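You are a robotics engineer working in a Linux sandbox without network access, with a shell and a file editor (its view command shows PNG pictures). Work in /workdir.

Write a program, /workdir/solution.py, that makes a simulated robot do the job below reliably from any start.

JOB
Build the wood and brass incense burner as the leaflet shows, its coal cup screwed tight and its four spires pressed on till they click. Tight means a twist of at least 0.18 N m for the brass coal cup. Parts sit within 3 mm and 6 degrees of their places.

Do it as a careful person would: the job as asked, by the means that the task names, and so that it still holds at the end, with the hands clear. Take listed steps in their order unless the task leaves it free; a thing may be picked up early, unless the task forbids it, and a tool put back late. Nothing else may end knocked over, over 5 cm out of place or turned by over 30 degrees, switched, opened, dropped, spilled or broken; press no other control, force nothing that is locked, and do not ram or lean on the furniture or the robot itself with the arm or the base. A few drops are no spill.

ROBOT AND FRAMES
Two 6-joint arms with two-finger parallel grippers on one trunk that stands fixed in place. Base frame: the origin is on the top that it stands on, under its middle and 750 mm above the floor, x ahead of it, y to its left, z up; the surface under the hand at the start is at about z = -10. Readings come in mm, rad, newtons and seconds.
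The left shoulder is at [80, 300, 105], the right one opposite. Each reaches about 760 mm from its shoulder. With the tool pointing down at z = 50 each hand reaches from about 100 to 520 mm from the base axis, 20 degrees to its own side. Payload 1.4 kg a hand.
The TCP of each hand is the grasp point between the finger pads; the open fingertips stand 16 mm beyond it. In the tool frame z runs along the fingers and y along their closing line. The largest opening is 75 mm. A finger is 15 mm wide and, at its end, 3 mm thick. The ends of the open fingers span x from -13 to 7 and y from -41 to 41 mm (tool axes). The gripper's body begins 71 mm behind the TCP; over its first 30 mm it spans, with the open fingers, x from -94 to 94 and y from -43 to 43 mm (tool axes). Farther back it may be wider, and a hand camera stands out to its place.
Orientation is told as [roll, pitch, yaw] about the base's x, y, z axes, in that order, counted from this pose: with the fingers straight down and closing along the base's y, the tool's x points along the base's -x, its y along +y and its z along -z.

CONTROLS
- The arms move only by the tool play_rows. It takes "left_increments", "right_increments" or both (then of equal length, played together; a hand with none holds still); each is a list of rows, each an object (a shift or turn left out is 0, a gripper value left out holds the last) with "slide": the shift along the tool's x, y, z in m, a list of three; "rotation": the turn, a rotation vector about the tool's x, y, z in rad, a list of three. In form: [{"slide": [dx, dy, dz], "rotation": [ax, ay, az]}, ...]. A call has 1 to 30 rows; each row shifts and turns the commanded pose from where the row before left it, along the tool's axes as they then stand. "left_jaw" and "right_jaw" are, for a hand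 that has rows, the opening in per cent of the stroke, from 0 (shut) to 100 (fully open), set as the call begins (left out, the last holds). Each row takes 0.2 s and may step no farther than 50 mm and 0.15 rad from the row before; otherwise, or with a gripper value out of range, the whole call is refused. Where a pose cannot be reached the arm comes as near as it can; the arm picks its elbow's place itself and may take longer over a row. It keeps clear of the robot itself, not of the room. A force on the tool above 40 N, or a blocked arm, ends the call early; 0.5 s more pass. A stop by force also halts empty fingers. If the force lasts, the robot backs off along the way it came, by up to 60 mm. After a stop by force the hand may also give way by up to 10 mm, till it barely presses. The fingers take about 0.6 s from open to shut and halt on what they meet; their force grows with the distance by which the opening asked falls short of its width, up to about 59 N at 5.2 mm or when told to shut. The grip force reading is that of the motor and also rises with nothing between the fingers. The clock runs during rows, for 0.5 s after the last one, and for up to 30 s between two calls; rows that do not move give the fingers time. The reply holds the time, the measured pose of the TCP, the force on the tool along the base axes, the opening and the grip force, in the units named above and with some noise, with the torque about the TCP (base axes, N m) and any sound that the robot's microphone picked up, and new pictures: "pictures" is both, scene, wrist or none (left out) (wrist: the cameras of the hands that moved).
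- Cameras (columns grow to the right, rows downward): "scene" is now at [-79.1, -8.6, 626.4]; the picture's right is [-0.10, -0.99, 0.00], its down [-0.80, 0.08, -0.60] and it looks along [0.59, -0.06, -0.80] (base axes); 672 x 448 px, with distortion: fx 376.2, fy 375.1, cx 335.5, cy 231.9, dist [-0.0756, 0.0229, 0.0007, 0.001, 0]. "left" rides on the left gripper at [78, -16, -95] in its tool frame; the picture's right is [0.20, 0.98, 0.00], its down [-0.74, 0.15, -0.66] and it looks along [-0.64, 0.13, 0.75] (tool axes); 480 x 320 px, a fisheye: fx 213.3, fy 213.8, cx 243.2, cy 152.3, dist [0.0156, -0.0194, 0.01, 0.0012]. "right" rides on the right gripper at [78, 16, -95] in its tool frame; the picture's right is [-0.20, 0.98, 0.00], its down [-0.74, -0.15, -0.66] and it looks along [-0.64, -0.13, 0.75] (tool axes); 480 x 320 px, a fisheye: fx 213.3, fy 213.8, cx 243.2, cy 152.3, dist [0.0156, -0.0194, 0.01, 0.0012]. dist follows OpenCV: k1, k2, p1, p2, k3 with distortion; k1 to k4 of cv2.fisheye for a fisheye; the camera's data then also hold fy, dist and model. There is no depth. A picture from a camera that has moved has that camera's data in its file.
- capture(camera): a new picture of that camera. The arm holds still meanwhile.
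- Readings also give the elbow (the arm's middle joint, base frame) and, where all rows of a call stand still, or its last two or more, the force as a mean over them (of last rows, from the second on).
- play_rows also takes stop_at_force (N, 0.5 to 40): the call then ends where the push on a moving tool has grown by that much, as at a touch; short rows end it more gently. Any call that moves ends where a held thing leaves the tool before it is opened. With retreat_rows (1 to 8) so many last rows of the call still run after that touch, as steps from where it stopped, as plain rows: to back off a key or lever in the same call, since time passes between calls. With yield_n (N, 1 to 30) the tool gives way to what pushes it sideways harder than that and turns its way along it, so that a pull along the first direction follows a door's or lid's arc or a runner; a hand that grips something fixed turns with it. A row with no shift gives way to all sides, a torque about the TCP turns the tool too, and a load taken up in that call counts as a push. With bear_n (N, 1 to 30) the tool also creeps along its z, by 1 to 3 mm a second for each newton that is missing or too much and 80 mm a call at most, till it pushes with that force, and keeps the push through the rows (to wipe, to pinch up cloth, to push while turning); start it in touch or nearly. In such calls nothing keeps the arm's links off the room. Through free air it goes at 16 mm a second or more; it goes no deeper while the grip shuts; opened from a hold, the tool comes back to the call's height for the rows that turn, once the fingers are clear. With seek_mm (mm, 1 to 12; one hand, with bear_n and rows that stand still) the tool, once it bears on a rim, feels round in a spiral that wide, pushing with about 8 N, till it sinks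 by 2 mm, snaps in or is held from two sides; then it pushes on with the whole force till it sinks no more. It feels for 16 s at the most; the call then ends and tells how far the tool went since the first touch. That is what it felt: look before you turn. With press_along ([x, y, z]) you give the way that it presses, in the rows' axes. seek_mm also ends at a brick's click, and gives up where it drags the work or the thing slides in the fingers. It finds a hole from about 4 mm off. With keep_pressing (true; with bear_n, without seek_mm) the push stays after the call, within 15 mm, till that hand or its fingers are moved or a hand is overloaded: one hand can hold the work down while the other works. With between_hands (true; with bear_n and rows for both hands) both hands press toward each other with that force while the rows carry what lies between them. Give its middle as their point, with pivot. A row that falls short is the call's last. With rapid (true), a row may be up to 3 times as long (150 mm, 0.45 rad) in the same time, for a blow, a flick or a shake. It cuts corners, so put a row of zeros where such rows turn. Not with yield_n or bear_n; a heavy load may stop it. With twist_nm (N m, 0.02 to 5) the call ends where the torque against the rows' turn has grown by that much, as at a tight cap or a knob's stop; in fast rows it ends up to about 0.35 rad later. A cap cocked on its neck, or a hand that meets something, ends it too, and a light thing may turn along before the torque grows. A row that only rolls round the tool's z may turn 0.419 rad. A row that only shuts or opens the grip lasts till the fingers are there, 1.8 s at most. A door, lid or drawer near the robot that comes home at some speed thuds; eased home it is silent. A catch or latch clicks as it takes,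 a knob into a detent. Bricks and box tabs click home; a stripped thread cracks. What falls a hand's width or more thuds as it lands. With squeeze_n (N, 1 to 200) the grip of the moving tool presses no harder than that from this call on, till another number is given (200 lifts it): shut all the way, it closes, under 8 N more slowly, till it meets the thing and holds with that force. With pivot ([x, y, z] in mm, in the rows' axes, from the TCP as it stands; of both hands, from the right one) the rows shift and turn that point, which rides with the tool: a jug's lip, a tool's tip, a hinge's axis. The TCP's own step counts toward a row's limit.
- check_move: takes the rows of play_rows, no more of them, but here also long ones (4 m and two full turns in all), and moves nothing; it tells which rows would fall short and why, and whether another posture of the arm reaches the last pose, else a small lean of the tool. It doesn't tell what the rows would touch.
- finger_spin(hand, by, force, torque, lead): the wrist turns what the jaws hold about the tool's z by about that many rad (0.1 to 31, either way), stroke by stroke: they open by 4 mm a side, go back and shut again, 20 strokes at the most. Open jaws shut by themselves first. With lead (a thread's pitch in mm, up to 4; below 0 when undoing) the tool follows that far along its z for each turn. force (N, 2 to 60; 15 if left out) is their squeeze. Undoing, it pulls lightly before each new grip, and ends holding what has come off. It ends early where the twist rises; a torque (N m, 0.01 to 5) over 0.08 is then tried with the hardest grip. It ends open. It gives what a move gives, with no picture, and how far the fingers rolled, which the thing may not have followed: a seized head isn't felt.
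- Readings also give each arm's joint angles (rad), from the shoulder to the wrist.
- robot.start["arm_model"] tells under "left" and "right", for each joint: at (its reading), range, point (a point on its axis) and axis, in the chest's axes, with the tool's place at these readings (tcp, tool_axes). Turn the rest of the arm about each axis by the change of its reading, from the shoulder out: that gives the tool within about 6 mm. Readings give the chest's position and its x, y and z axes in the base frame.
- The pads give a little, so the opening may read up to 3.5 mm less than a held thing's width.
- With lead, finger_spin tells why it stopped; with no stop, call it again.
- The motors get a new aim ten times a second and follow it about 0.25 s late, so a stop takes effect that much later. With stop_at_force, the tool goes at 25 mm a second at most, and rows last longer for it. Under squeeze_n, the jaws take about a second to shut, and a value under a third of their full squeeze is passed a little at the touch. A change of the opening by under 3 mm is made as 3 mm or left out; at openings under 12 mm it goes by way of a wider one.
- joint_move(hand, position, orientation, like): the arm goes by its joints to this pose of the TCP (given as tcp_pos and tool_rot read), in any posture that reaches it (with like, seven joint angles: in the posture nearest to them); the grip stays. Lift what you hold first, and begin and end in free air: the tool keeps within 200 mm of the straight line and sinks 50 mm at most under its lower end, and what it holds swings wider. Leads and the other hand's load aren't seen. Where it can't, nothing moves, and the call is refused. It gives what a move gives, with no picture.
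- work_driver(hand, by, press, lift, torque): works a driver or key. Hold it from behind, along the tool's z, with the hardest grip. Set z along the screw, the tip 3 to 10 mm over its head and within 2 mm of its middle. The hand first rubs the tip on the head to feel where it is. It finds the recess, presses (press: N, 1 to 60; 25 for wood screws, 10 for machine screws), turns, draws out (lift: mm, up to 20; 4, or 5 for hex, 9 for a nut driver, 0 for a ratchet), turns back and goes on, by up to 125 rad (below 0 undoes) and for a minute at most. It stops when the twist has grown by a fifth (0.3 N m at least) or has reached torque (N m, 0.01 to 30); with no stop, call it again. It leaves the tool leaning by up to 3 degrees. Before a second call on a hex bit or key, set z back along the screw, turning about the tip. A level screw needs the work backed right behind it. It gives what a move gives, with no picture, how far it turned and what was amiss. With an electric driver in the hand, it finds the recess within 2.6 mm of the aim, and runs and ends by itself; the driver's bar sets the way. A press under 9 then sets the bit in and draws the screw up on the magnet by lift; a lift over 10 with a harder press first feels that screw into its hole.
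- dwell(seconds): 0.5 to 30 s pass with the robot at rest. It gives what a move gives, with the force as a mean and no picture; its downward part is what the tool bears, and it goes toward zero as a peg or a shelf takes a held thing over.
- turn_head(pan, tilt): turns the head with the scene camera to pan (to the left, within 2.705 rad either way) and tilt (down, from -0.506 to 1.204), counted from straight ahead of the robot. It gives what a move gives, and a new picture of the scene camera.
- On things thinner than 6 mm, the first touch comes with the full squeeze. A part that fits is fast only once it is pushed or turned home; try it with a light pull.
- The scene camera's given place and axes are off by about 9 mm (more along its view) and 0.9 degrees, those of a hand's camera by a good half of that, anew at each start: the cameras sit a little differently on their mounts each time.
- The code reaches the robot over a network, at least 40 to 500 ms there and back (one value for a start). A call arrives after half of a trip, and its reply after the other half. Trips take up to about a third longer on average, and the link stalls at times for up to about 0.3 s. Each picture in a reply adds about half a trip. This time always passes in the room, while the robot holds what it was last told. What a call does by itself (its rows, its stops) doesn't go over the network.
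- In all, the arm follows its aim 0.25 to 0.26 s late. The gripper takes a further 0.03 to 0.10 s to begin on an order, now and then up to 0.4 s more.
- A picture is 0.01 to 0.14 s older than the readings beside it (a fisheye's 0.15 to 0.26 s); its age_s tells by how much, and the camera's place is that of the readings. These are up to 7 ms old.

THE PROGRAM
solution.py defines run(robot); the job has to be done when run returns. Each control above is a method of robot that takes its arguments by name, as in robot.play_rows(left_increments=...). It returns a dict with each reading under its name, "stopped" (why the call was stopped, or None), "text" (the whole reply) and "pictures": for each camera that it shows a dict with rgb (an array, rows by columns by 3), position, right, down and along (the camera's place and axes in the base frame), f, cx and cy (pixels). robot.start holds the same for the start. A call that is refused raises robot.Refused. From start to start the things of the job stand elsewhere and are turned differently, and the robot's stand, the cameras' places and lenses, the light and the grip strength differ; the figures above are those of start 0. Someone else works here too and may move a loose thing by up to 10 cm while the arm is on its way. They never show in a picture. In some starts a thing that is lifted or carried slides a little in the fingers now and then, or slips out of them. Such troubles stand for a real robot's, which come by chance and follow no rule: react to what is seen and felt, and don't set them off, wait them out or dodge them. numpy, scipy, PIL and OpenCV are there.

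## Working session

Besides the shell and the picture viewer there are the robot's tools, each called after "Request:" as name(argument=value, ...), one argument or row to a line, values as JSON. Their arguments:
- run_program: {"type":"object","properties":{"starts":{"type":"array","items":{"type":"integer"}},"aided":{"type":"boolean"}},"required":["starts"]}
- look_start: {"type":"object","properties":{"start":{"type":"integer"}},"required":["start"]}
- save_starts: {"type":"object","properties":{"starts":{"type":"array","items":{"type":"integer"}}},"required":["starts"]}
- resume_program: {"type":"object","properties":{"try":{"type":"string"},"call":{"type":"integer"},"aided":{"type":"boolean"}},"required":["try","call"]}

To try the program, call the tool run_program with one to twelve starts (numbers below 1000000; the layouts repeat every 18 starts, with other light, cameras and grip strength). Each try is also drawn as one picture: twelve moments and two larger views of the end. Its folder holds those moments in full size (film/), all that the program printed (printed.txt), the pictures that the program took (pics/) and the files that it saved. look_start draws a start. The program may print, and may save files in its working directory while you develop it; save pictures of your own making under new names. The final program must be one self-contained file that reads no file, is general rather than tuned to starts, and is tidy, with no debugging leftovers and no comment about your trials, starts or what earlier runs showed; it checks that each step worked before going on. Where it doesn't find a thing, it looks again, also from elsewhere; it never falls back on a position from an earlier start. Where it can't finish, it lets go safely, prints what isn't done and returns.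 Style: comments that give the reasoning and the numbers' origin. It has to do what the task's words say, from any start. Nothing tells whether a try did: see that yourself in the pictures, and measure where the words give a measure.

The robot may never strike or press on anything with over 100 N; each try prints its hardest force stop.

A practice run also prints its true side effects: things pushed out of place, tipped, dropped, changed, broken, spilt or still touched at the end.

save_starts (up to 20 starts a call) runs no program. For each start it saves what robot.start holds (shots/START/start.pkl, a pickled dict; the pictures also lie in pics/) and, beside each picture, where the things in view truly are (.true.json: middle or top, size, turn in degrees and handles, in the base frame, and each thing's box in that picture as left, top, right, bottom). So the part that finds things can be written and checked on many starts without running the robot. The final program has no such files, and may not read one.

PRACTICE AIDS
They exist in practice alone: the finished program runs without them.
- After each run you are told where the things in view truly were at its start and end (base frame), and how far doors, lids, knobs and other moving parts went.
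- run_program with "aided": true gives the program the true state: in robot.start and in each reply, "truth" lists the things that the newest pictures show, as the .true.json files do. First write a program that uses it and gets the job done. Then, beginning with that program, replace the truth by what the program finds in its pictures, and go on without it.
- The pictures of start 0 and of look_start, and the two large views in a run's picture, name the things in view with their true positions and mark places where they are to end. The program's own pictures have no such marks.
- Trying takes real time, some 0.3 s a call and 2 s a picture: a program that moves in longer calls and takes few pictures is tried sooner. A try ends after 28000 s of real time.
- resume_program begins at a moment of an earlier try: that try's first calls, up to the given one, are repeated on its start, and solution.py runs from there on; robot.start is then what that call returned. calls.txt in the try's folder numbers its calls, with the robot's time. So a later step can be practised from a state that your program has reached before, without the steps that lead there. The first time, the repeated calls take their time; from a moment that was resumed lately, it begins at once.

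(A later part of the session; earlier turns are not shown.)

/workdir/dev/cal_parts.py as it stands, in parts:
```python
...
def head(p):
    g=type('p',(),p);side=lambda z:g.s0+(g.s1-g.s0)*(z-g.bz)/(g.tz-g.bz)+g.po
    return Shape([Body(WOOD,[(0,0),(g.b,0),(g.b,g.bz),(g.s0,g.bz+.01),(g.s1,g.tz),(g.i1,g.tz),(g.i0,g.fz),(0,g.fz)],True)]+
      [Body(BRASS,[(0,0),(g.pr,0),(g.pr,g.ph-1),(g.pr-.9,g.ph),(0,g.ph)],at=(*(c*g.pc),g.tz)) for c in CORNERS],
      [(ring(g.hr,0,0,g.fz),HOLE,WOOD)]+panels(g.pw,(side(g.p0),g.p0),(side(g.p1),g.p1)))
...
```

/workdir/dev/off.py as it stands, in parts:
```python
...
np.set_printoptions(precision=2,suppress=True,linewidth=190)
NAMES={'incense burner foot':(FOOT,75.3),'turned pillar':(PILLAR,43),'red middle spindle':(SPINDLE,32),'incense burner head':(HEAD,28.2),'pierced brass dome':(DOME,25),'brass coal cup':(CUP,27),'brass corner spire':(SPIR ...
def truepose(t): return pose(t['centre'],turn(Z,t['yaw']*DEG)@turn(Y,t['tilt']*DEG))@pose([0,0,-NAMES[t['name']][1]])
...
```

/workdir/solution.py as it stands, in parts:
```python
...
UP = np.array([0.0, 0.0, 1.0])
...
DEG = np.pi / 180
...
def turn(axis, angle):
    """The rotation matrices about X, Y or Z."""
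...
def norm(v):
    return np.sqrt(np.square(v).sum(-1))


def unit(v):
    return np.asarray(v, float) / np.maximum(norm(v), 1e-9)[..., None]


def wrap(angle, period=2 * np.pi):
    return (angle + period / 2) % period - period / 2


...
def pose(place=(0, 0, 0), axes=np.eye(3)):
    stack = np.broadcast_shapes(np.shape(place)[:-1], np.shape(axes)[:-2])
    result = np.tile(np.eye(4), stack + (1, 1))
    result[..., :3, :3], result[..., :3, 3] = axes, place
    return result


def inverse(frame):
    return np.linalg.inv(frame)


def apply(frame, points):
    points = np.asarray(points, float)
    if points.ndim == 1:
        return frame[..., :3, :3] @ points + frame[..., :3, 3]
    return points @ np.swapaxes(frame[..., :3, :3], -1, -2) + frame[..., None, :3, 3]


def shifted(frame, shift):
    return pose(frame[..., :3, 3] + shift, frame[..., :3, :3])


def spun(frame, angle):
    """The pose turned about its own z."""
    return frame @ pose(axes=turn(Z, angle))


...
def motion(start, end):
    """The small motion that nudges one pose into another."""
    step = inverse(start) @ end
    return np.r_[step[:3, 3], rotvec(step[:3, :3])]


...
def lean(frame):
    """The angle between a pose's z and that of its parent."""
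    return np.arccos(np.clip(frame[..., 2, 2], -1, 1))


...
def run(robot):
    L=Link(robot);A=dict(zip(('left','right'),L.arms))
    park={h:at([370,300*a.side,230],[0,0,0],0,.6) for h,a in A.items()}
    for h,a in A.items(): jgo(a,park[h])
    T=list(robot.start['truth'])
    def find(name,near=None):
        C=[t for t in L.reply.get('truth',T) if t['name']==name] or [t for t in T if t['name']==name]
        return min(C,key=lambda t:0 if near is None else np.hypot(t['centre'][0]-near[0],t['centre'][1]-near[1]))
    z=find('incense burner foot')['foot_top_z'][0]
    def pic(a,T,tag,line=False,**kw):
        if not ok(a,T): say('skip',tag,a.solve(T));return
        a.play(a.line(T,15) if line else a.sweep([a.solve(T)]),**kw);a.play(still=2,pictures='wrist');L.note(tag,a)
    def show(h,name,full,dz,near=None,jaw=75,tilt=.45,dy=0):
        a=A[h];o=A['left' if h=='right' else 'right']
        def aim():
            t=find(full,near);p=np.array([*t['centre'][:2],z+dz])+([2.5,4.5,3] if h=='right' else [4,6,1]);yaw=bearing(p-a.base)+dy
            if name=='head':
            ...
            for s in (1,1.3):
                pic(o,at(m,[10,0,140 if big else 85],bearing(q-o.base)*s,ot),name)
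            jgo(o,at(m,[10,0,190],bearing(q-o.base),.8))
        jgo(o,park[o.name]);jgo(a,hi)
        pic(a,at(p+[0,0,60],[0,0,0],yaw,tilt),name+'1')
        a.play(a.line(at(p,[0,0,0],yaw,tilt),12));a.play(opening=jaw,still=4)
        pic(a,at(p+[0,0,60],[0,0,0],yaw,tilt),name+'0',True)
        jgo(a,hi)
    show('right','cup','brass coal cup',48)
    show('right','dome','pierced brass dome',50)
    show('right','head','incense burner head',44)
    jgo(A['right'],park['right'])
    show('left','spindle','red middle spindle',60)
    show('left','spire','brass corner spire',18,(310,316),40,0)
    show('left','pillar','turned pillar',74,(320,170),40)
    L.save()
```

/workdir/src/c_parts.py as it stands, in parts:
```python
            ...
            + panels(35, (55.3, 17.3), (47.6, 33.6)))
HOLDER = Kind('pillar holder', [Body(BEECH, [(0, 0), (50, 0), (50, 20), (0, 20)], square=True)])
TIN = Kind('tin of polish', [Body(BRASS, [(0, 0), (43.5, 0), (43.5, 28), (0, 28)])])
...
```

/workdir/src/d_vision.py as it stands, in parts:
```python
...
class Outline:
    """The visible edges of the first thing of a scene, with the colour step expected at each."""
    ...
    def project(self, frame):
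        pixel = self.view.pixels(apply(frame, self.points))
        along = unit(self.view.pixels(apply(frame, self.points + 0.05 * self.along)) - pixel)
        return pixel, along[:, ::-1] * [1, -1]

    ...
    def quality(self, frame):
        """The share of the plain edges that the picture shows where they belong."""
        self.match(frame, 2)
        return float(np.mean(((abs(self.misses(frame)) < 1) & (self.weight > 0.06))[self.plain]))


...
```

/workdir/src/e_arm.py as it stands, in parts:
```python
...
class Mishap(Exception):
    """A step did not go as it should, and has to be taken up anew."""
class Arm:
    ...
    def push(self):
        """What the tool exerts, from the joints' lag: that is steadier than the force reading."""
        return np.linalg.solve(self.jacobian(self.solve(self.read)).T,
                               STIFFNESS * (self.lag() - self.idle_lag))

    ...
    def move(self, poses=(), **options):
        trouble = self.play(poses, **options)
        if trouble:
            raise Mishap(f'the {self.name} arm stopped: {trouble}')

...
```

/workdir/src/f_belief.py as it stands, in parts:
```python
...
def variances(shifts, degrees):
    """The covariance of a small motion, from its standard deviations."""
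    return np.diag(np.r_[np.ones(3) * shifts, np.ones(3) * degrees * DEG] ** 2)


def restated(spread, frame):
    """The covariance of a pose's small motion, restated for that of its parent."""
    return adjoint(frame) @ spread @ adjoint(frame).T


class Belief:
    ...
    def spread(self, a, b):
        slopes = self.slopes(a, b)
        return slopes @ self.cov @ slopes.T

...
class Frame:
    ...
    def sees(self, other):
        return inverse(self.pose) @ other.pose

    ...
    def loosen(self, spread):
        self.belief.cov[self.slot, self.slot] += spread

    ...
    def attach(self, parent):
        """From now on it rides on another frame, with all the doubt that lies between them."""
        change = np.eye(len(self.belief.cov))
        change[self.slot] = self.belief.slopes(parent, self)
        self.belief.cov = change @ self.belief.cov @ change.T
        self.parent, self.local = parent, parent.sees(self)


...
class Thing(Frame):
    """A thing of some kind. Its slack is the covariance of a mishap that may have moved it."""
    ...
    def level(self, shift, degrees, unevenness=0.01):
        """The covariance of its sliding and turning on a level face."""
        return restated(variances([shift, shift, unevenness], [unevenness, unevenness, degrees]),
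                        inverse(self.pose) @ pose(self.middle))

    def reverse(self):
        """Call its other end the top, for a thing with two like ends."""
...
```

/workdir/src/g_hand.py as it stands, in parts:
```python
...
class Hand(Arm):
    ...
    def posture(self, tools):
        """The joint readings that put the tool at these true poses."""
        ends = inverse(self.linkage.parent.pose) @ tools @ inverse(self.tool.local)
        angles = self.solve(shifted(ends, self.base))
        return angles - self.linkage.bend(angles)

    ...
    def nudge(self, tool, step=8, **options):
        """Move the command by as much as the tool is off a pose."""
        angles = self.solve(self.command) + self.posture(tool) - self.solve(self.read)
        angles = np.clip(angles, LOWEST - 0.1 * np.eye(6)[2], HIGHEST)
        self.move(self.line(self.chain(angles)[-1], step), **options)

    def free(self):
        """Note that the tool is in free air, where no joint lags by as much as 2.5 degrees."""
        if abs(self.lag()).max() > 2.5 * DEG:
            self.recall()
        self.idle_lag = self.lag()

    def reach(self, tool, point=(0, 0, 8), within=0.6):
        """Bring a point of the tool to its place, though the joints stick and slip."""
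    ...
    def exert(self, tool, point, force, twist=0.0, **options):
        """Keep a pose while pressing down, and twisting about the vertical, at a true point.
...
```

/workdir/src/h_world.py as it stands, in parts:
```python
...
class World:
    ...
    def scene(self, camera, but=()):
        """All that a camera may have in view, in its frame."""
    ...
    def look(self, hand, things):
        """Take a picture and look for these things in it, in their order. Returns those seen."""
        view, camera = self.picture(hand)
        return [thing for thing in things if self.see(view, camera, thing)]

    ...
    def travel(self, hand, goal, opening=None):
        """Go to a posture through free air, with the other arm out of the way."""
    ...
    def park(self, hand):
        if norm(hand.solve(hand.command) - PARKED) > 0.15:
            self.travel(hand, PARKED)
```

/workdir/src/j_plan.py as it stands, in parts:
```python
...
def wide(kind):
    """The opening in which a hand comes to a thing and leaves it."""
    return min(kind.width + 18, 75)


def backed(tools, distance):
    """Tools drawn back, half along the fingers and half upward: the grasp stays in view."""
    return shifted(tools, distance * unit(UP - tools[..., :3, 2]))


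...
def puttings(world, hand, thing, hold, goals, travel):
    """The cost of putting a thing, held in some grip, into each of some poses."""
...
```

```bash
cd /workdir && cat > src/k_job.py <<'E'
# --------------------------------------------------------------------------------------
# The job.
# --------------------------------------------------------------------------------------

class Job(World):

    def all(self, kind):
        return [thing for thing in self.things if thing.kind is kind]

    def around(self, place, reach):
        """The things near a place, the large ones, which fix the camera's pose best, first."""
        near = [thing for thing in self.things if thing.kind not in (LEAFLET, TIN)
                and norm(thing.middle - place) < reach + thing.kind.body.extent]
        return sorted(near, key=lambda thing: -thing.kind.body.extent)

    def take(self, thing, goal):
        """Pick a thing up, in a grip that suits its goal. Returns the way that was chosen."""
        way = plan(self, thing, goal())
        if not way.hand:
            raise Mishap(f'no hand can bring the {thing.kind.name} to its place')
        hand = way.hand
        if norm(way.end[:3, 3] - thing.pose[:3, 3]) > 1:
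            thing.reverse()
        hold = inverse(thing.pose) @ way.tool
        self.travel(hand, hand.posture(backed(way.tool, 50)), 75)
        for distance in (20, 0):
            if thing not in self.look(hand, self.around(thing.middle, 110)):
                raise Mishap(f'the {thing.kind.name} is not where it was')
            hand.nudge(backed(thing.pose @ hold, distance), opening=wide(thing.kind), still=1)
        hand.reach(thing.pose @ hold, within=1)
        if thing not in self.look(hand, self.around(thing.middle, 50)):
            raise Mishap(f'the {thing.kind.name} is not between the fingers')
        hand.reach(thing.pose @ hold, within=1)
        self.grasp(hand, thing)
        hand.nudge(shifted(hand.tool.pose, 30 * UP), step=5, still=1)
        hand.free()
        self.check_hold(hand)
        return way

    def grasp(self, hand, thing, squeeze=50):
        kind = thing.kind
        hand.move(opening=0, still=7, squeeze_n=squeeze)
        if abs(hand.opening - kind.width + 1) > 4:
            raise Mishap(f'the fingers closed to {hand.opening} mm on the {kind.name}')
        thing.attach(hand.tool)
        hand.held = thing
        pads = inverse(thing.local) @ pose(8 * UP)
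        thing.loosen(restated(variances([0.4, 2, 0.4], [2, 0.8, 2]), pads))
        thing.slack = restated(variances([4, 0.4, 4], [1.5, 10, 1.5]), pads)
        if kind is not HEAD:  # the pads bring a round thing's axis midway between them
            self.belief.tie(hand.tool, thing, lambda held: np.array(
                [apply(held, UP * kind.hold)[1] / 0.3, held[1, 2] / (0.7 * DEG)]))

    def check_hold(self, hand, others=()):
        thing = hand.held
        thing.loosen(thing.slack / 400)
        seen = self.look(hand, [*others, thing])
        if thing not in seen:
            raise Mishap(f'the {thing.kind.name} does not sit in the fingers as it did')
        return seen

    def bring(self, hand, goal, travel):
        """Carry the held thing to just over where it meets its place. Returns its spin there."""
        thing = hand.held
        spins = thing.kind.spins
        costs = puttings(self, hand, thing, inverse(thing.local), spun(goal(), spins), travel)
        if np.isinf(costs.min()):
            raise Mishap(f'the {thing.kind.name} cannot reach its place as it is held')
        spin = spins[costs.argmin()]

        def tool(height):
            return spun(goal(), spin) @ pose((travel + height) * UP) @ inverse(thing.local)

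        self.travel(hand, hand.posture(tool(15)))
        for height in (8, 3):
            others = [other for other in self.around(goal()[:3, 3], 90) if other is not thing]
            self.check_hold(hand, others)
            if height == 8:
                self.look(None, others + [thing])
            hand.reach(tool(height), thing.local[:3, 3], 1.5 if height == 8 else 0.5)
        return spin

    def lower(self, hand, seat, travel, force=5):
        """Let the held thing down till it bears. Returns how far it then is over its seat."""
        thing = hand.held
        for _ in range(40):
            off = inverse(seat) @ thing.pose
            height = off[2, 3]
            if -hand.push()[2] > force or height < -6:
                break
            guided = height < travel - 3  # once it is in, its hole knows better where it belongs
            step = np.clip(height - (TENON + 4 if thing.kind is HEAD else 4), 3, 15) if guided else 2.5
            place = [*off[:2, 3] * (0.6 if guided else 0), height - step]
            hand.nudge(seat @ pose(place) @ inverse(thing.local), step=step / 3 + 0.3)
        return height

    def release(self, hand, parent):
        """Ease off, open the fingers and draw back. The thing then rides on a parent."""
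        thing = hand.held
        hand.exert(hand.tool.pose, thing.middle, 1)
        thing.attach(parent)
        thing.loosen(variances(1, 1.5))
        thing.slack = variances(4, 6)
        hand.held = None
        hand.move(opening=wide(thing.kind), still=3)
        hand.nudge(backed(hand.tool.pose, 45), still=1)
        hand.free()

    def confirm(self, hand, thing, base, seat):
        """See that a thing sits in its seat."""
        seen = self.look(hand, self.around(thing.middle, 90))
        off = inverse(seat) @ base.sees(thing)
        if thing not in seen or norm(off[:3, 3]) > 2 or lean(off) > 4 * DEG:
            raise Mishap(f'the {thing.kind.name} does not sit right')
        thing.fitted = True

    def fetch(self, thing, goal):
        for _ in range(3):
            way = self.take(thing, goal)
            if way.spot is None:
                return way.hand
            spin = self.bring(way.hand, lambda: way.spot, 5)
            self.lower(way.hand, spun(way.spot, spin), 0, 3)
            self.release(way.hand, self.table)
            self.look(way.hand, self.around(thing.middle, 90))
        raise Mishap(f'the {thing.kind.name} cannot be brought to its place')

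    def mount(self, thing, base, seat):
        hand = self.fetch(thing, lambda: base.pose @ seat)
        seat = spun(seat, self.bring(hand, lambda: base.pose @ seat, thing.kind.travel))
        self.lower(hand, base.pose @ seat, thing.kind.travel)
        self.finish(hand, thing, base, seat)

    def finish(self, hand, thing, base, seat):
        self.release(hand, base)
        self.confirm(hand, thing, base, seat)

    def build(self):
        (foot,), (spindle,), (head,), (cup,) = map(self.all, (FOOT, SPINDLE, HEAD, CUP))
        if not spindle.fitted:
            self.mount(spindle, foot, pose(FOOT_TOP * UP))
        seats = sorted([pose([*c * 30, FOOT_TOP - TENON]) for c in CORNERS], key=lambda s: -norm((foot.pose @ s)[:2, 3]))
        for pillar, seat in zip(self.all(PILLAR), seats):
            if not pillar.fitted:
                self.mount(pillar, foot, seat)
        if not head.fitted:
            self.mount(head, foot, pose((FOOT_TOP + SHAFT) * UP))
        self.mount(cup, head, pose(HEAD_FLOOR * UP))


E
cat > dev/wrap.py <<'E'
# ---------------- development wrapper
import pickle,traceback,os,sys,time
np.set_printoptions(precision=1,suppress=True,linewidth=250)
NAMES={'incense burner foot':(FOOT,75.3),'turned pillar':(PILLAR,43),'red middle spindle':(SPINDLE,32),'incense burner head':(HEAD,28.2),'pierced brass dome':(DOME,25),'brass coal cup':(CUP,27),'brass corner spire':(SPIRE,16.5),'pillar holder':(HOLDER,10),'leaflet':(LEAFLET,132.5),'tin of brass polish':(TIN,14)}
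def truepose(t): return pose(t['centre'],turn(Z,t['yaw']*DEG)@turn(Y,t['tilt']*DEG))@pose([0,0,-NAMES[t['name']][1]])
class D: n=0;t=0;pic=None;np_=0;job=None;im=None;line='';depth=0;rec=[]
def flush():
    if D.im is not None:
        os.makedirs('ov',exist_ok=True);im=np.ascontiguousarray(D.im[::-1,::-1]) if D.fish else D.im
        cv2.imwrite(f'ov_{D.np_:03d}.jpg',im,[1,88]);D.im=None
    if D.line: print(D.line,file=open('log.txt','a'));D.line=''
def say(*a):
    flush();print(f'{D.n} {D.t:.0f}s',*[' '.join(str(round(x,2) if isinstance(x,float) else x).split()) for x in a],file=open('log.txt','a'))
class Spy:
    def __init__(s,robot): s.r=robot;s.start=robot.start;s.Refused=robot.Refused;D.rec.append(('start',{},robot.start))
    def __getattr__(s,name):
        def f(**kw):
            r=getattr(s.r,name)(**kw);D.n+=1;D.t=r.get('time_s',D.t);D.rec.append((name,kw,r))
            odd={k:r[k] for k in r if r[k] is not None and('reach' in k or 'sound' in k or k=='stopped' or k not in s.start and 'mean' not in k and 'allow' not in k and k not in('taken','truth','stops so far'))}
            if odd: say('  !!',odd)
            for cam,p in r.get('pictures',{}).items():
                flush();D.np_+=1;D.fish=cam!='scene';D.line=f'{D.n} {D.t:.0f}s   pic{D.np_} {cam[0]}:'
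                D.im=cv2.resize((255*(p['rgb'][...,::-1]/255.)**.7).astype(np.uint8),None,fx=2,fy=2,interpolation=cv2.INTER_CUBIC)
            return r
        return f
def hook(cls,name,before=None,after=None):
    if not hasattr(cls,name): return
    old=getattr(cls,name)
    def new(*a,**k):
        c=before(*a,**k) if before else None
        r=old(*a,**k)
        if after: after(c,r,*a,**k)
        return r
    setattr(cls,name,new)
def nm(t): return t.kind.name.split()[-1][:5]+(str(D.job.all(t.kind).index(t)) if t.kind in(PILLAR,SPIRE) and t in D.job.things else '')
def a_see(c,r,w,view,cam,th,*a,**k):
    F=cam.sees(th);o=Outline(view,[(th.kind.shape,F)]+w.scene(cam,[th]));q=o.quality(F) if o.plain.sum() else 0
    m=th.kind.body.middle;d=apply(F,m)-apply(c[0],m);al=d@unit(apply(F,m))
    D.line+=f" {nm(th)}{'+' if r else '?' if r is None else '-'}{q*100:.0f}"+(f"({np.sqrt(max(0,d@d-al*al)):.1f},{al:.1f}{',L' if D.loos else ''})" if r else '')
    if D.im is not None:
        for p in o.project(F)[0]:
            x,y=np.round(p*2+.5).astype(int);D.im[y,x]=(0,255,0) if r else (255,0,255)
def b_see(w,view,cam,th,*a,**k): D.loos=False;return cam.sees(th),
hook(World,'see',b_see,a_see)
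hook(Frame,'loosen',lambda *a:setattr(D,'loos',True))
def stat(h,seat=None):
    p=h.push();s=f'push {p[:3]} tq {p[3:]/10} F {-h.load[:3]} w {h.opening}'
    if seat is not None and h.held: m=motion(seat,h.held.pose);s=f'off {m[:3]} {m[3:]/DEG} '+s
    return s
D.seat=None
hook(Hand,'nudge',None,lambda c,r,h,*a,**k:D.seat is not None and say('    n',stat(h,D.seat)))
hook(Hand,'exert',None,lambda c,r,h,*a,**k:D.seat is not None and say('    x',a[2:],stat(h,D.seat)))
hook(Hand,'reach',lambda *a,**k:D.n,lambda c,r,h,tool,point=(0,0,8),*a,**k:say('   reach',D.n-c,apply(tool,point)-apply(h.tool.pose,point)))
def sd(w,a,b): return np.sqrt(w.belief.spread(a,b).diagonal())/np.r_[1,1,1,DEG,DEG,DEG]
def b_lower(w,h,seat,*a,**k): D.seat=seat;say('  lower',stat(h,seat),'sd',sd(w,w.all(FOOT)[0],h.held))
hook(Job,'lower',b_lower,lambda c,r,w,h,*a,**k:say('  lowered',r,stat(h,D.seat)))
hook(Job,'release',lambda *a,**k:setattr(D,'seat',None))
hook(Job,'grasp',None,lambda c,r,w,h,t,*a,**k:say('  grasp',h.name,nm(t),'tilt',180-lean(t.local)/DEG,stat(h)))
hook(Job,'confirm',None,lambda c,r,w,h,t,b,s,*a,**k:say('  confirmed',nm(t),r,motion(s,b.sees(t))/np.r_[1,1,1,DEG,DEG,DEG]))
hook(Job,'mount',lambda w,t,*a,**k:(say('MOUNT',nm(t)),save(w)))
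hook(Job,'finish',lambda w,h,t,b,s:save(w,('finish',w.hands.index(h),w.things.index(t),w.things.index(b),s)))
_plan=plan
def plan(w,t,*a,**k):
    t0=time.time();r=_plan(w,t,*a,**k);say('  plan',nm(t),r.hand and r.hand.name,float(r.cost),None if r.spot is None else r.spot[:3,3],time.time()-t0);return r
_mi=Mishap.__init__
def _m(s,*a): _mi(s,*a);say('MISHAP',*a)
Mishap.__init__=_m
KINDS=[k for k,_ in NAMES.values()]
def save(w,at=None):
    fr=w.belief.frames;ix=lambda f:None if f is None else fr.index(f)
    S=dict(at=at,cov=w.belief.cov,frames=[(ix(f.parent),KINDS.index(f.kind) if isinstance(f,Thing) else None,{k:v for k,v in vars(f).items() if k not in('belief','parent','kind','arm')}) for f in fr],
      things=[ix(t) for t in w.things],hands=[(h.command,h.idle_lag,ix(h.held)) for h in w.hands],n=D.n)
    pickle.dump(S,open(f'ck_{D.n}.pkl','wb'))
def load(w,path):
    S=pickle.load(open(path,'rb'));fr=w.belief.frames
    for p,k,v in S['frames'][len(fr):]: Thing(KINDS[k],w.table,pose(),variances(1,1))
    for f,(p,k,v) in zip(fr,S['frames']): f.parent=None if p is None else fr[p];vars(f).update(v)
    w.belief.cov=S['cov'];w.things=[fr[i] for i in S['things']];D.n=S['n']
    for h,(c,l,t) in zip(w.hands,S['hands']): h.command,h.idle_lag,h.held=c,l,None if t is None else fr[t]
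    return S['at']
def fake_survey(w):
    T=[t for t in w.robot.start['truth'] if t['name'] in NAMES];rng=np.random.default_rng(1)
    tz=pose(UP*T[0]['foot_top_z'][0])
    for t in sorted(T,key=lambda t:t['name']=='turned pillar'):
        k=NAMES[t['name']][0];P=inverse(tz)@truepose(t);P[2,3]={SPIRE:7.4,PILLAR:9}.get(k,0)
        if k is HOLDER: HP=P
        if k is PILLAR: th=Thing(k,w.all(HOLDER)[0],pose([*np.sign((inverse(HP)@P)[:2,3])*26,9]),variances([.3,.3,.1],.3));th.slack=variances(2,3)
        else:
            th=Thing(k,w.table,shifted(P,[*rng.normal(0,2,2),0]),variances(.15,.15));th.loosen(th.level(6,5));th.slack=th.level(10,8)
        w.things.append(th)
    for h in w.hands: w.park(h)
    w.look(None,w.around([300,0,0],900))
def run(robot):
    try:
        w=D.job=Job(Spy(robot))
        main(w)
    except Exception as e:
        say(traceback.format_exc());print(repr(e))
    say('END');pickle.dump(D.rec,open('rec.pkl','wb'))
    for h in w.hands: say(h.name,h.linkage.errors/DEG,motion(pose(h.base),h.linkage.parent.local)[:3],h.tool.local[:3,3])
E
cat > dev/m1.py <<'E'
def main(w):
    fake_survey(w);w.build()
E
cat > dev/mk.sh <<'E'
#!/bin/bash
cd /workdir; cat src/*.py dev/wrap.py dev/$1.py > solution.py; python3 -m py_compile solution.py
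E
chmod +x dev/mk.sh; dev/mk.sh m1
```

```text
(no output)
```

Request:
run_program(
  starts=[4],
  aided=true,
)

```text
start 4: the program ran to its end; ended at 15 s after 5 calls; force stops 0; side effects: none; picture: runs/009_start4/film.png
truly, at the start (base frame, mm): incense burner foot middle [284.0, -118.0, 68.0], turned 11.0 degrees; turned pillar middle [373.0, 164.0, 44.0], turned -90.0 degrees; turned pillar middle [373.0, 112.0, 44.0], turned -90.0 degrees; turned pillar middle [321.0, 164.0, 44.0], turned -90.0 degrees; turned pillar middle [321.0, 112.0, 44.0], turned -90.0 degrees; red middle spindle middle [359.0, 292.0, 24.0], turned -28.0 degrees; incense burner head middle [249.0, -399.0, 20.0], turned -147.0 degrees; pierced brass dome middle [513.0, -202.0, 17.0], turned 109.0 degrees; brass coal cup middle [522.0, -103.0, 19.0], turned 49.0 degrees; brass corner spire middle [335.0, -11.0, 0.0], turned -158.0 degrees; brass corner spire middle [323.0, 239.0, 0.0], turned 90.0 degrees; brass corner spire middle [158.0, 38.0, 0.0], turned 113.0 degrees; brass corner spire middle [310.0, 316.0, 0.0], turned 32.0 degrees; pillar holder middle [347.0, 138.0, 2.0], turned -90.0 degrees; leaflet middle [597.0, 206.0, 125.0], turned -107.0 degrees; tin of brass polish middle [647.0, -496.0, 6.0], turned -84.0 degrees
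truly, at the end (base frame, mm): incense burner foot middle [284.0, -118.0, 68.0], turned 11.0 degrees; turned pillar middle [373.0, 164.0, 44.0], turned -90.0 degrees; turned pillar middle [373.0, 112.0, 44.0], turned -90.0 degrees; turned pillar middle [321.0, 164.0, 44.0], turned -90.0 degrees; turned pillar middle [321.0, 112.0, 44.0], turned -90.0 degrees; red middle spindle middle [359.0, 292.0, 24.0], turned -28.0 degrees; incense burner head middle [249.0, -399.0, 20.0], turned -147.0 degrees; pierced brass dome middle [513.0, -202.0, 17.0], turned 109.0 degrees; brass coal cup middle [522.0, -103.0, 19.0], turned 49.0 degrees; brass corner spire middle [335.0, -11.0, 0.0], turned -158.0 degrees; brass corner spire middle [323.0, 239.0, 0.0], turned 90.0 degrees; brass corner spire middle [158.0, 38.0, 0.0], turned 113.0 degrees; brass corner spire middle [310.0, 316.0, 0.0], turned 32.0 degrees
Mishap('the left arm stopped: row 7 (row 7: joint 4 at its end (1 is at the shoulder); short by 5.0 mm and 0.035 rad)')
```

```bash
cd /workdir; cut -c1-220 $(ls -d runs/* | tail -1)/log.txt | head -90
```

```text
3 9s   pic1 s: foot+92(9.5,7.0) head+74(0.7,1.0) holde+97(2.6,1.1) pilla0+98(0.6,-0.6) pilla1+100(0.4,0.6) pilla2+100(0.3,0.0) pilla3+100(0.3,0.5) cup+87(2.0,1.6) dome+80(2.7,2.9) spind+100(4.1,1.1) spire0+94(1.3,-0.7) s
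3 9s MOUNT spind
3 9s plan spind left 0.3 None 0.06
5 15s !! {'left hand out of reach, approached as far as the arm can': 'row 7 (row 7: joint 4 at its end (1 is at the shoulder); short by 5.0 mm and 0.035 rad)'}
5 15s MISHAP the left arm stopped: row 7 (row 7: joint 4 at its end (1 is at the shoulder); short by 5.0 mm and 0.035 rad)
5 15s Traceback (most recent call last): File "solution.py", line 1555, in run main(w) ~~~~^^^ File "solution.py", line 1561, in main fake_survey(w);w.build() ~~~~~~~^^ File "solution.py", line 1450, in build self.mount(
5 15s END
5 15s left [[0. 0. 0. 0. 0. 0.] [0. 0. 0. 0. 0. 0.] [0. 0. 0. 0. 0. 0.]] [0. 0. 0.] [0. 0. 0.]
5 15s right [[0. 0. 0. 0. 0. 0.] [0. 0. 0. 0. 0. 0.] [0. 0. 0. 0. 0. 0.]] [0. 0. 0.] [0. 0. 0.]
```

```bash
cd /workdir && wc -l src/*.py dev/*.py && cat src/a_geometry.py src/b_shapes.py
```

```text
   119 src/a_geometry.py
   194 src/b_shapes.py
    92 src/c_parts.py
   233 src/d_vision.py
   132 src/e_arm.py
   175 src/f_belief.py
    90 src/g_hand.py
   166 src/h_world.py
   108 src/j_plan.py
   150 src/k_job.py
    52 dev/cal.py
    24 dev/cal_fing.py
    55 dev/cal_fing2.py
    41 dev/cal_foot.py
    49 dev/cal_parts.py
    16 dev/e1.py
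    29 dev/e2.py
    48 dev/e3.py
    42 dev/e4.py
    48 dev/e5.py
    26 dev/e6.py
    52 dev/e7.py
    29 dev/err.py
    15 dev/j.py
     6 dev/k.py
    67 dev/lib0.py
    22 dev/link0.py
     2 dev/m1.py
    15 dev/mont.py
     8 dev/off.py
    14 dev/plot.py
    17 dev/show.py
    14 dev/st.py
    33 dev/tplan.py
   100 dev/wrap.py
  2283 total
import collections
import functools
import itertools

import cv2
import numpy as np
from scipy import ndimage
from scipy.spatial import ConvexHull
from scipy.spatial.transform import Rotation

# --------------------------------------------------------------------------------------
# Poses are 4 x 4 matrices in mm, alone or in stacks. A small motion is six numbers:
# a shift and a rotation vector.
# --------------------------------------------------------------------------------------

UP = np.array([0.0, 0.0, 1.0])
DOWN = np.diag([-1.0, 1.0, -1.0])  # the tool's axes at roll = pitch = yaw = 0
DEG = np.pi / 180
X, Y, Z = range(3)


def turn(axis, angle):
    """The rotation matrices about X, Y or Z."""
    result = np.tile(np.eye(3), np.shape(angle) + (1, 1))
    i, j = (axis + 1) % 3, (axis + 2) % 3
    result[..., i, i] = result[..., j, j] = np.cos(angle)
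    result[..., j, i], result[..., i, j] = np.sin(angle), -np.sin(angle)
    return result


def rot(vector):
    return cv2.Rodrigues(np.array(vector, float))[0]


def rotvec(matrix):
    return Rotation.from_matrix(matrix).as_rotvec()


def norm(v):
    return np.sqrt(np.square(v).sum(-1))


def unit(v):
    return np.asarray(v, float) / np.maximum(norm(v), 1e-9)[..., None]


def wrap(angle, period=2 * np.pi):
    return (angle + period / 2) % period - period / 2


def swing(a, b):
    """The shortest turn that takes the direction a to b, as a rotation vector."""
    axis = np.cross(a, b)
    return unit(axis) * np.arctan2(norm(axis), np.dot(a, b))


def pose(place=(0, 0, 0), axes=np.eye(3)):
    stack = np.broadcast_shapes(np.shape(place)[:-1], np.shape(axes)[:-2])
    result = np.tile(np.eye(4), stack + (1, 1))
    result[..., :3, :3], result[..., :3, 3] = axes, place
    return result


def inverse(frame):
    return np.linalg.inv(frame)


def apply(frame, points):
    points = np.asarray(points, float)
    if points.ndim == 1:
        return frame[..., :3, :3] @ points + frame[..., :3, 3]
    return points @ np.swapaxes(frame[..., :3, :3], -1, -2) + frame[..., None, :3, 3]


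def shifted(frame, shift):
    return pose(frame[..., :3, 3] + shift, frame[..., :3, :3])


def spun(frame, angle):
    """The pose turned about its own z."""
    return frame @ pose(axes=turn(Z, angle))


def about(point, axes):
    """The motion that turns by a rotation matrix about a point."""
    return pose(point - axes @ point, axes)


def nudged(frame, motion):
    """The pose after a small motion along its own axes."""
    return frame @ pose(motion[:3], rot(motion[3:]))


def motion(start, end):
    """The small motion that nudges one pose into another."""
    step = inverse(start) @ end
    return np.r_[step[:3, 3], rotvec(step[:3, :3])]


def adjoint(frame):
    """The matrix that restates a small motion of a pose about the origin of its parent."""
    axes = frame[:3, :3]
    return np.block([[axes, np.cross(frame[:3, 3], axes.T).T], [0 * axes, axes]])


def bearing(vector):
    return np.arctan2(vector[..., 1], vector[..., 0])


def lean(frame):
    """The angle between a pose's z and that of its parent."""
    return np.arccos(np.clip(frame[..., 2, 2], -1, 1))


def between(a, b, share):
    axes = a[:3, :3] @ rot(share * motion(a, b)[3:])
    return pose(a[:3, 3] + share * (b[:3, 3] - a[:3, 3]), axes)


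# --------------------------------------------------------------------------------------
# Shapes. Every part is made of round or square bodies, each given by its profile.
# --------------------------------------------------------------------------------------

TABLE, WOOD, BRASS, RED, BEECH, FINGER, HOLE, PAINT, ROOM = range(9)
# Usual colours of these materials as shares of the lit table's red, green and blue.
COLOURS = np.array([[0.85, 0.85, 0.85], [0.42, 0.25, 0.21], [0.62, 0.47, 0.14],
                    [0.60, 0.15, 0.17], [0.85, 0.68, 0.48], [0.22, 0.24, 0.28],
                    [0.10, 0.06, 0.05], [0.65, 0.47, 0.18], [0.12, 0.12, 0.12]])
DARK = 0.25  # even in the hand's shadow the table is brighter than this
NEAR = 90  # mm; what is farther from the middle of an arm's link is no obstacle to it
CORNERS = np.array([[1.0, 1.0], [-1.0, 1.0], [-1.0, -1.0], [1.0, -1.0]])


def spaced(length, step):
    """Shares of a line's length, about a step apart and clear of its ends."""
    count = max(1, int(round(length / step)))
    return (np.arange(count) + 0.5) / count


class Body:
    """A closed profile of (half width, height), anticlockwise, swept round or square."""

    def __init__(self, material, profile, square=False, at=(0, 0, 0)):
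        self.material, self.square, self.at = material, square, np.array(at, float)
        corners = np.array(profile, float)
        runs = np.roll(corners, -1, 0) - corners
        real = np.maximum(corners[:, 0], corners[:, 0] + runs[:, 0]) > 0  # not on the axis
        self.start, self.run = corners[real], runs[real]
        self.normal = unit(self.run[:, ::-1] * [1, -1])
        self.step = 3.0 if square else min(2.0, max(0.8, corners[:, 0].max() / 6))
        self.middle = self.at + UP * (corners[:, 1].min() + corners[:, 1].max()) / 2
        self.extent = np.hypot(corners[:, 0].max() * (1.42 if square else 1),
                               np.ptp(corners[:, 1]) / 2) + 0.1
        self.flank = np.array([[*(a + s * d), *d, *n] for a, d, n
                               in zip(self.start, self.run, self.normal) if abs(n[0]) > 0.05
                               for s in spaced(norm(d), self.step)])
        self.creases = np.array(list(self._creases()))
        # Distances from the profile, in half millimetres and out to NEAR, are kept as a table.
        cells = np.round(2 * (corners + [0, NEAR])).astype(np.int32)
        inside = cv2.fillPoly(np.zeros(cells.max(0)[::-1] + 2 * NEAR, np.uint8), [cells], 1)
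        self.field = (ndimage.distance_transform_edt(1 - inside)
                      - ndimage.distance_transform_edt(inside)).astype(np.float32) / 2

    def _creases(self):
        """Rows of a point on a sharp edge, its direction, and the two faces' normals."""
        for (r, z), n, m in zip(self.start, self.normal, np.roll(self.normal, 1, 0)):
            if r == 0:
                continue
            faces = [[0, 1, 0], [n[0], 0, n[1]], [m[0], 0, m[1]]]
            if self.square:
                for side, s in itertools.product(range(4), spaced(2 * r, self.step)):
                    yield np.array([[r, r * (2 * s - 1), z]] + faces) @ turn(Z, side * np.pi / 2)
            else:
                for s in spaced(2 * np.pi * r, self.step):
                    yield np.array([[r, 0, z]] + faces) @ turn(Z, 2 * np.pi * s)
        for side, (r, z, dr, dz, nr, nz) in itertools.product(range(4 * self.square), self.flank):
            yield np.array([[r, r, z], unit([dr, dr, dz]), [nr, 0, nz],
                            [0, nr, nz]]) @ turn(Z, side * np.pi / 2)

    def edges(self, eye):
        """Points and directions of the outline seen from the eye, and of plain creases."""
        eye = eye - self.at
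        point, along, one, two = self.creases.transpose(1, 0, 2)
        sees_one, sees_two = ((eye - point) * one).sum(1) > 0, ((eye - point) * two).sum(1) > 0
        keep = (sees_one != sees_two) | (sees_one & ((one * two).sum(1) < 0.5))
        point, along = [point[keep]], [along[keep]]
        if not self.square:
            r, z, dr, dz, nr, nz = self.flank.T
            cosine = (r - nz * (eye[2] - z) / nr) / max(np.hypot(*eye[:2]), 1e-6)
            keep = abs(cosine) < 1
            for side in (1, -1):
                a = np.arctan2(eye[1], eye[0]) + side * np.arccos(np.clip(cosine, -1, 1))
                point.append(np.c_[r * np.cos(a), r * np.sin(a), z][keep])
                along.append(unit(np.c_[dr * np.cos(a), dr * np.sin(a), dz])[keep])
        return np.vstack(point) + self.at, np.vstack(along)

    def width(self, x, y):
        return np.maximum(abs(x), abs(y)) if self.square else np.hypot(x, y)

    def distance(self, points):
        x, y, z = np.moveaxis(points - self.at, -1, 0)
        rows, columns = self.field.shape
        return self.field[np.clip(2 * (z + NEAR) + 0.5, 0, rows - 1).astype(int),
                          np.minimum(2 * self.width(x, y) + 0.5, columns - 1).astype(int)]

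    def trace(self, eye, rays):
        """How far each ray from the eye goes before it meets this body."""
        depth = np.full(len(rays), np.inf)
        near = norm(np.cross(rays, self.middle - eye)) < self.extent
        if not near.any():
            return depth
        (ex, ey, ez), (x, y, z) = eye - self.at, rays[near].T[:, :, None]
        nr, nz = self.normal.T
        rest = (self.normal * self.start).sum(1) - nz * ez
        with np.errstate(all='ignore'):
            if self.square:
                t = np.array([(rest - nr * e) / (nr * d + nz * z)
                              for e, d in ((ex, x), (-ex, -x), (ey, y), (-ey, -y))])
            else:
                a = nr ** 2 * (x * x + y * y) - (nz * z) ** 2
                b = nr ** 2 * (ex * x + ey * y) + rest * nz * z
                root = np.sqrt(np.maximum(b * b - a * (nr ** 2 * (ex * ex + ey * ey) - rest ** 2), 0))
                t = np.array([(-b - root) / a, (-b + root) / a])
            dr = self.width(ex + t * x, ey + t * y) - self.start[:, 0]
            dz = ez + t * z - self.start[:, 1]
            share = (dr * self.run[:, 0] + dz * self.run[:, 1]) / norm(self.run) ** 2
            met = (abs(dr * nr + dz * nz) < 0.01) & (share >= 0) & (share <= 1) & (t > 0)
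        depth[near] = np.where(met, t, np.inf).min((0, 2))
        return depth


class Shape:
    """Bodies, and marks (closed polygons such as painted panels) on their faces."""

    def __init__(self, bodies, marks=()):
        self.bodies = bodies
        rows = [[*(a + s * (b - a)), *unit(b - a), outside, inside]
                for polygon, inside, outside in marks
                for a, b in zip(polygon, np.roll(polygon, -1, 0)) for s in spaced(norm(b - a), 3)]
        self.marks = np.array(rows).reshape(-1, 8)


def ring(radius, x, y, z, count=16):
    a = 2 * np.pi * np.arange(count) / count
    return np.c_[x + radius * np.cos(a), y + radius * np.sin(a), np.full(count, z)]


def panels(half, low, high):
    """The painted panels on four sloping sides; low and high are (half width, height)."""
    polygon = np.array([[low[0], -half, low[1]], [low[0], half, low[1]],
                        [high[0], half, high[1]], [high[0], -half, high[1]]])
    return [(polygon @ turn(Z, side * np.pi / 2), PAINT, WOOD) for side in range(4)]


class Block:
    """A convex body between two cross-sections."""

    def __init__(self, material, first, second, capped):
        self.material = material
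        self.planes = np.unique(ConvexHull(np.vstack([first, second])).equations.round(6), axis=0)
        lines = list(zip(first, second)) + list(zip(first, np.roll(first, 1, 0))) * capped
        self.lines = np.array([[a + s * (b - a), unit(b - a)] for a, b in lines
                               for s in spaced(norm(b - a), 1.5)])

    def edges(self, eye):
        normals, offsets = self.planes[:, :3], self.planes[:, 3]
        on = abs(self.lines[:, 0] @ normals.T + offsets) < 0.01
        facing = normals @ eye + offsets > 0
        outline = self.lines[(on & facing).any(1) & (on & ~facing).any(1)]
        return outline[:, 0], outline[:, 1]

    def distance(self, points):
        return (points @ self.planes[:, :3].T + self.planes[:, 3]).max(-1)

    def trace(self, eye, rays):
        slope = rays @ self.planes[:, :3].T + 1e-12
        t = -(self.planes[:, :3] @ eye + self.planes[:, 3]) / slope
        enter, leave = np.where(slope < 0, t, 0).max(1), np.where(slope > 0, t, np.inf).min(1)
        return np.where(enter < leave, enter, np.inf)


# A finger's cross-sections from the tip back, fitted to the hand cameras' pictures:
# z, rear x, front x, and the inner and outer y counted from the pad.
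FINGER_SECTIONS = [(16, -5.6, 5.3, 0.15, 2.75), (3.9, -16.6, 5.3, 0.15, 5.0),
                   (-11, -30.5, 5.3, 1.0, 7.65), (-42, -58.5, 5.6, 2.9, 20.4),
                   (-66, -80, 6, 3, 26)]


@functools.lru_cache(None)
def fingers(opening, pieces=4):
    blocks = []
    for side in (1, -1):
        cuts = [np.array([[x, side * (opening / 2 + y), z] for x, y in
                          ((rear, inner), (front, inner), (front, outer), (rear, outer))])
                for z, rear, front, inner, outer in FINGER_SECTIONS]
        blocks += [Block(FINGER, cuts[i], cuts[i + 1], i == 0) for i in range(pieces)]
    return Shape(blocks)


class Balls:
    """Balls that stand in for an arm where it hides things."""

    material = FINGER

    def __init__(self, middles, radii):
        self.middles, self.radii = middles, radii

    def trace(self, eye, rays):
        ahead = rays @ (self.middles - eye).T
        inside = self.radii ** 2 + ahead ** 2 - norm(self.middles - eye) ** 2
        return np.where((inside > 0) & (ahead > 0), ahead, np.inf).min(1)
```

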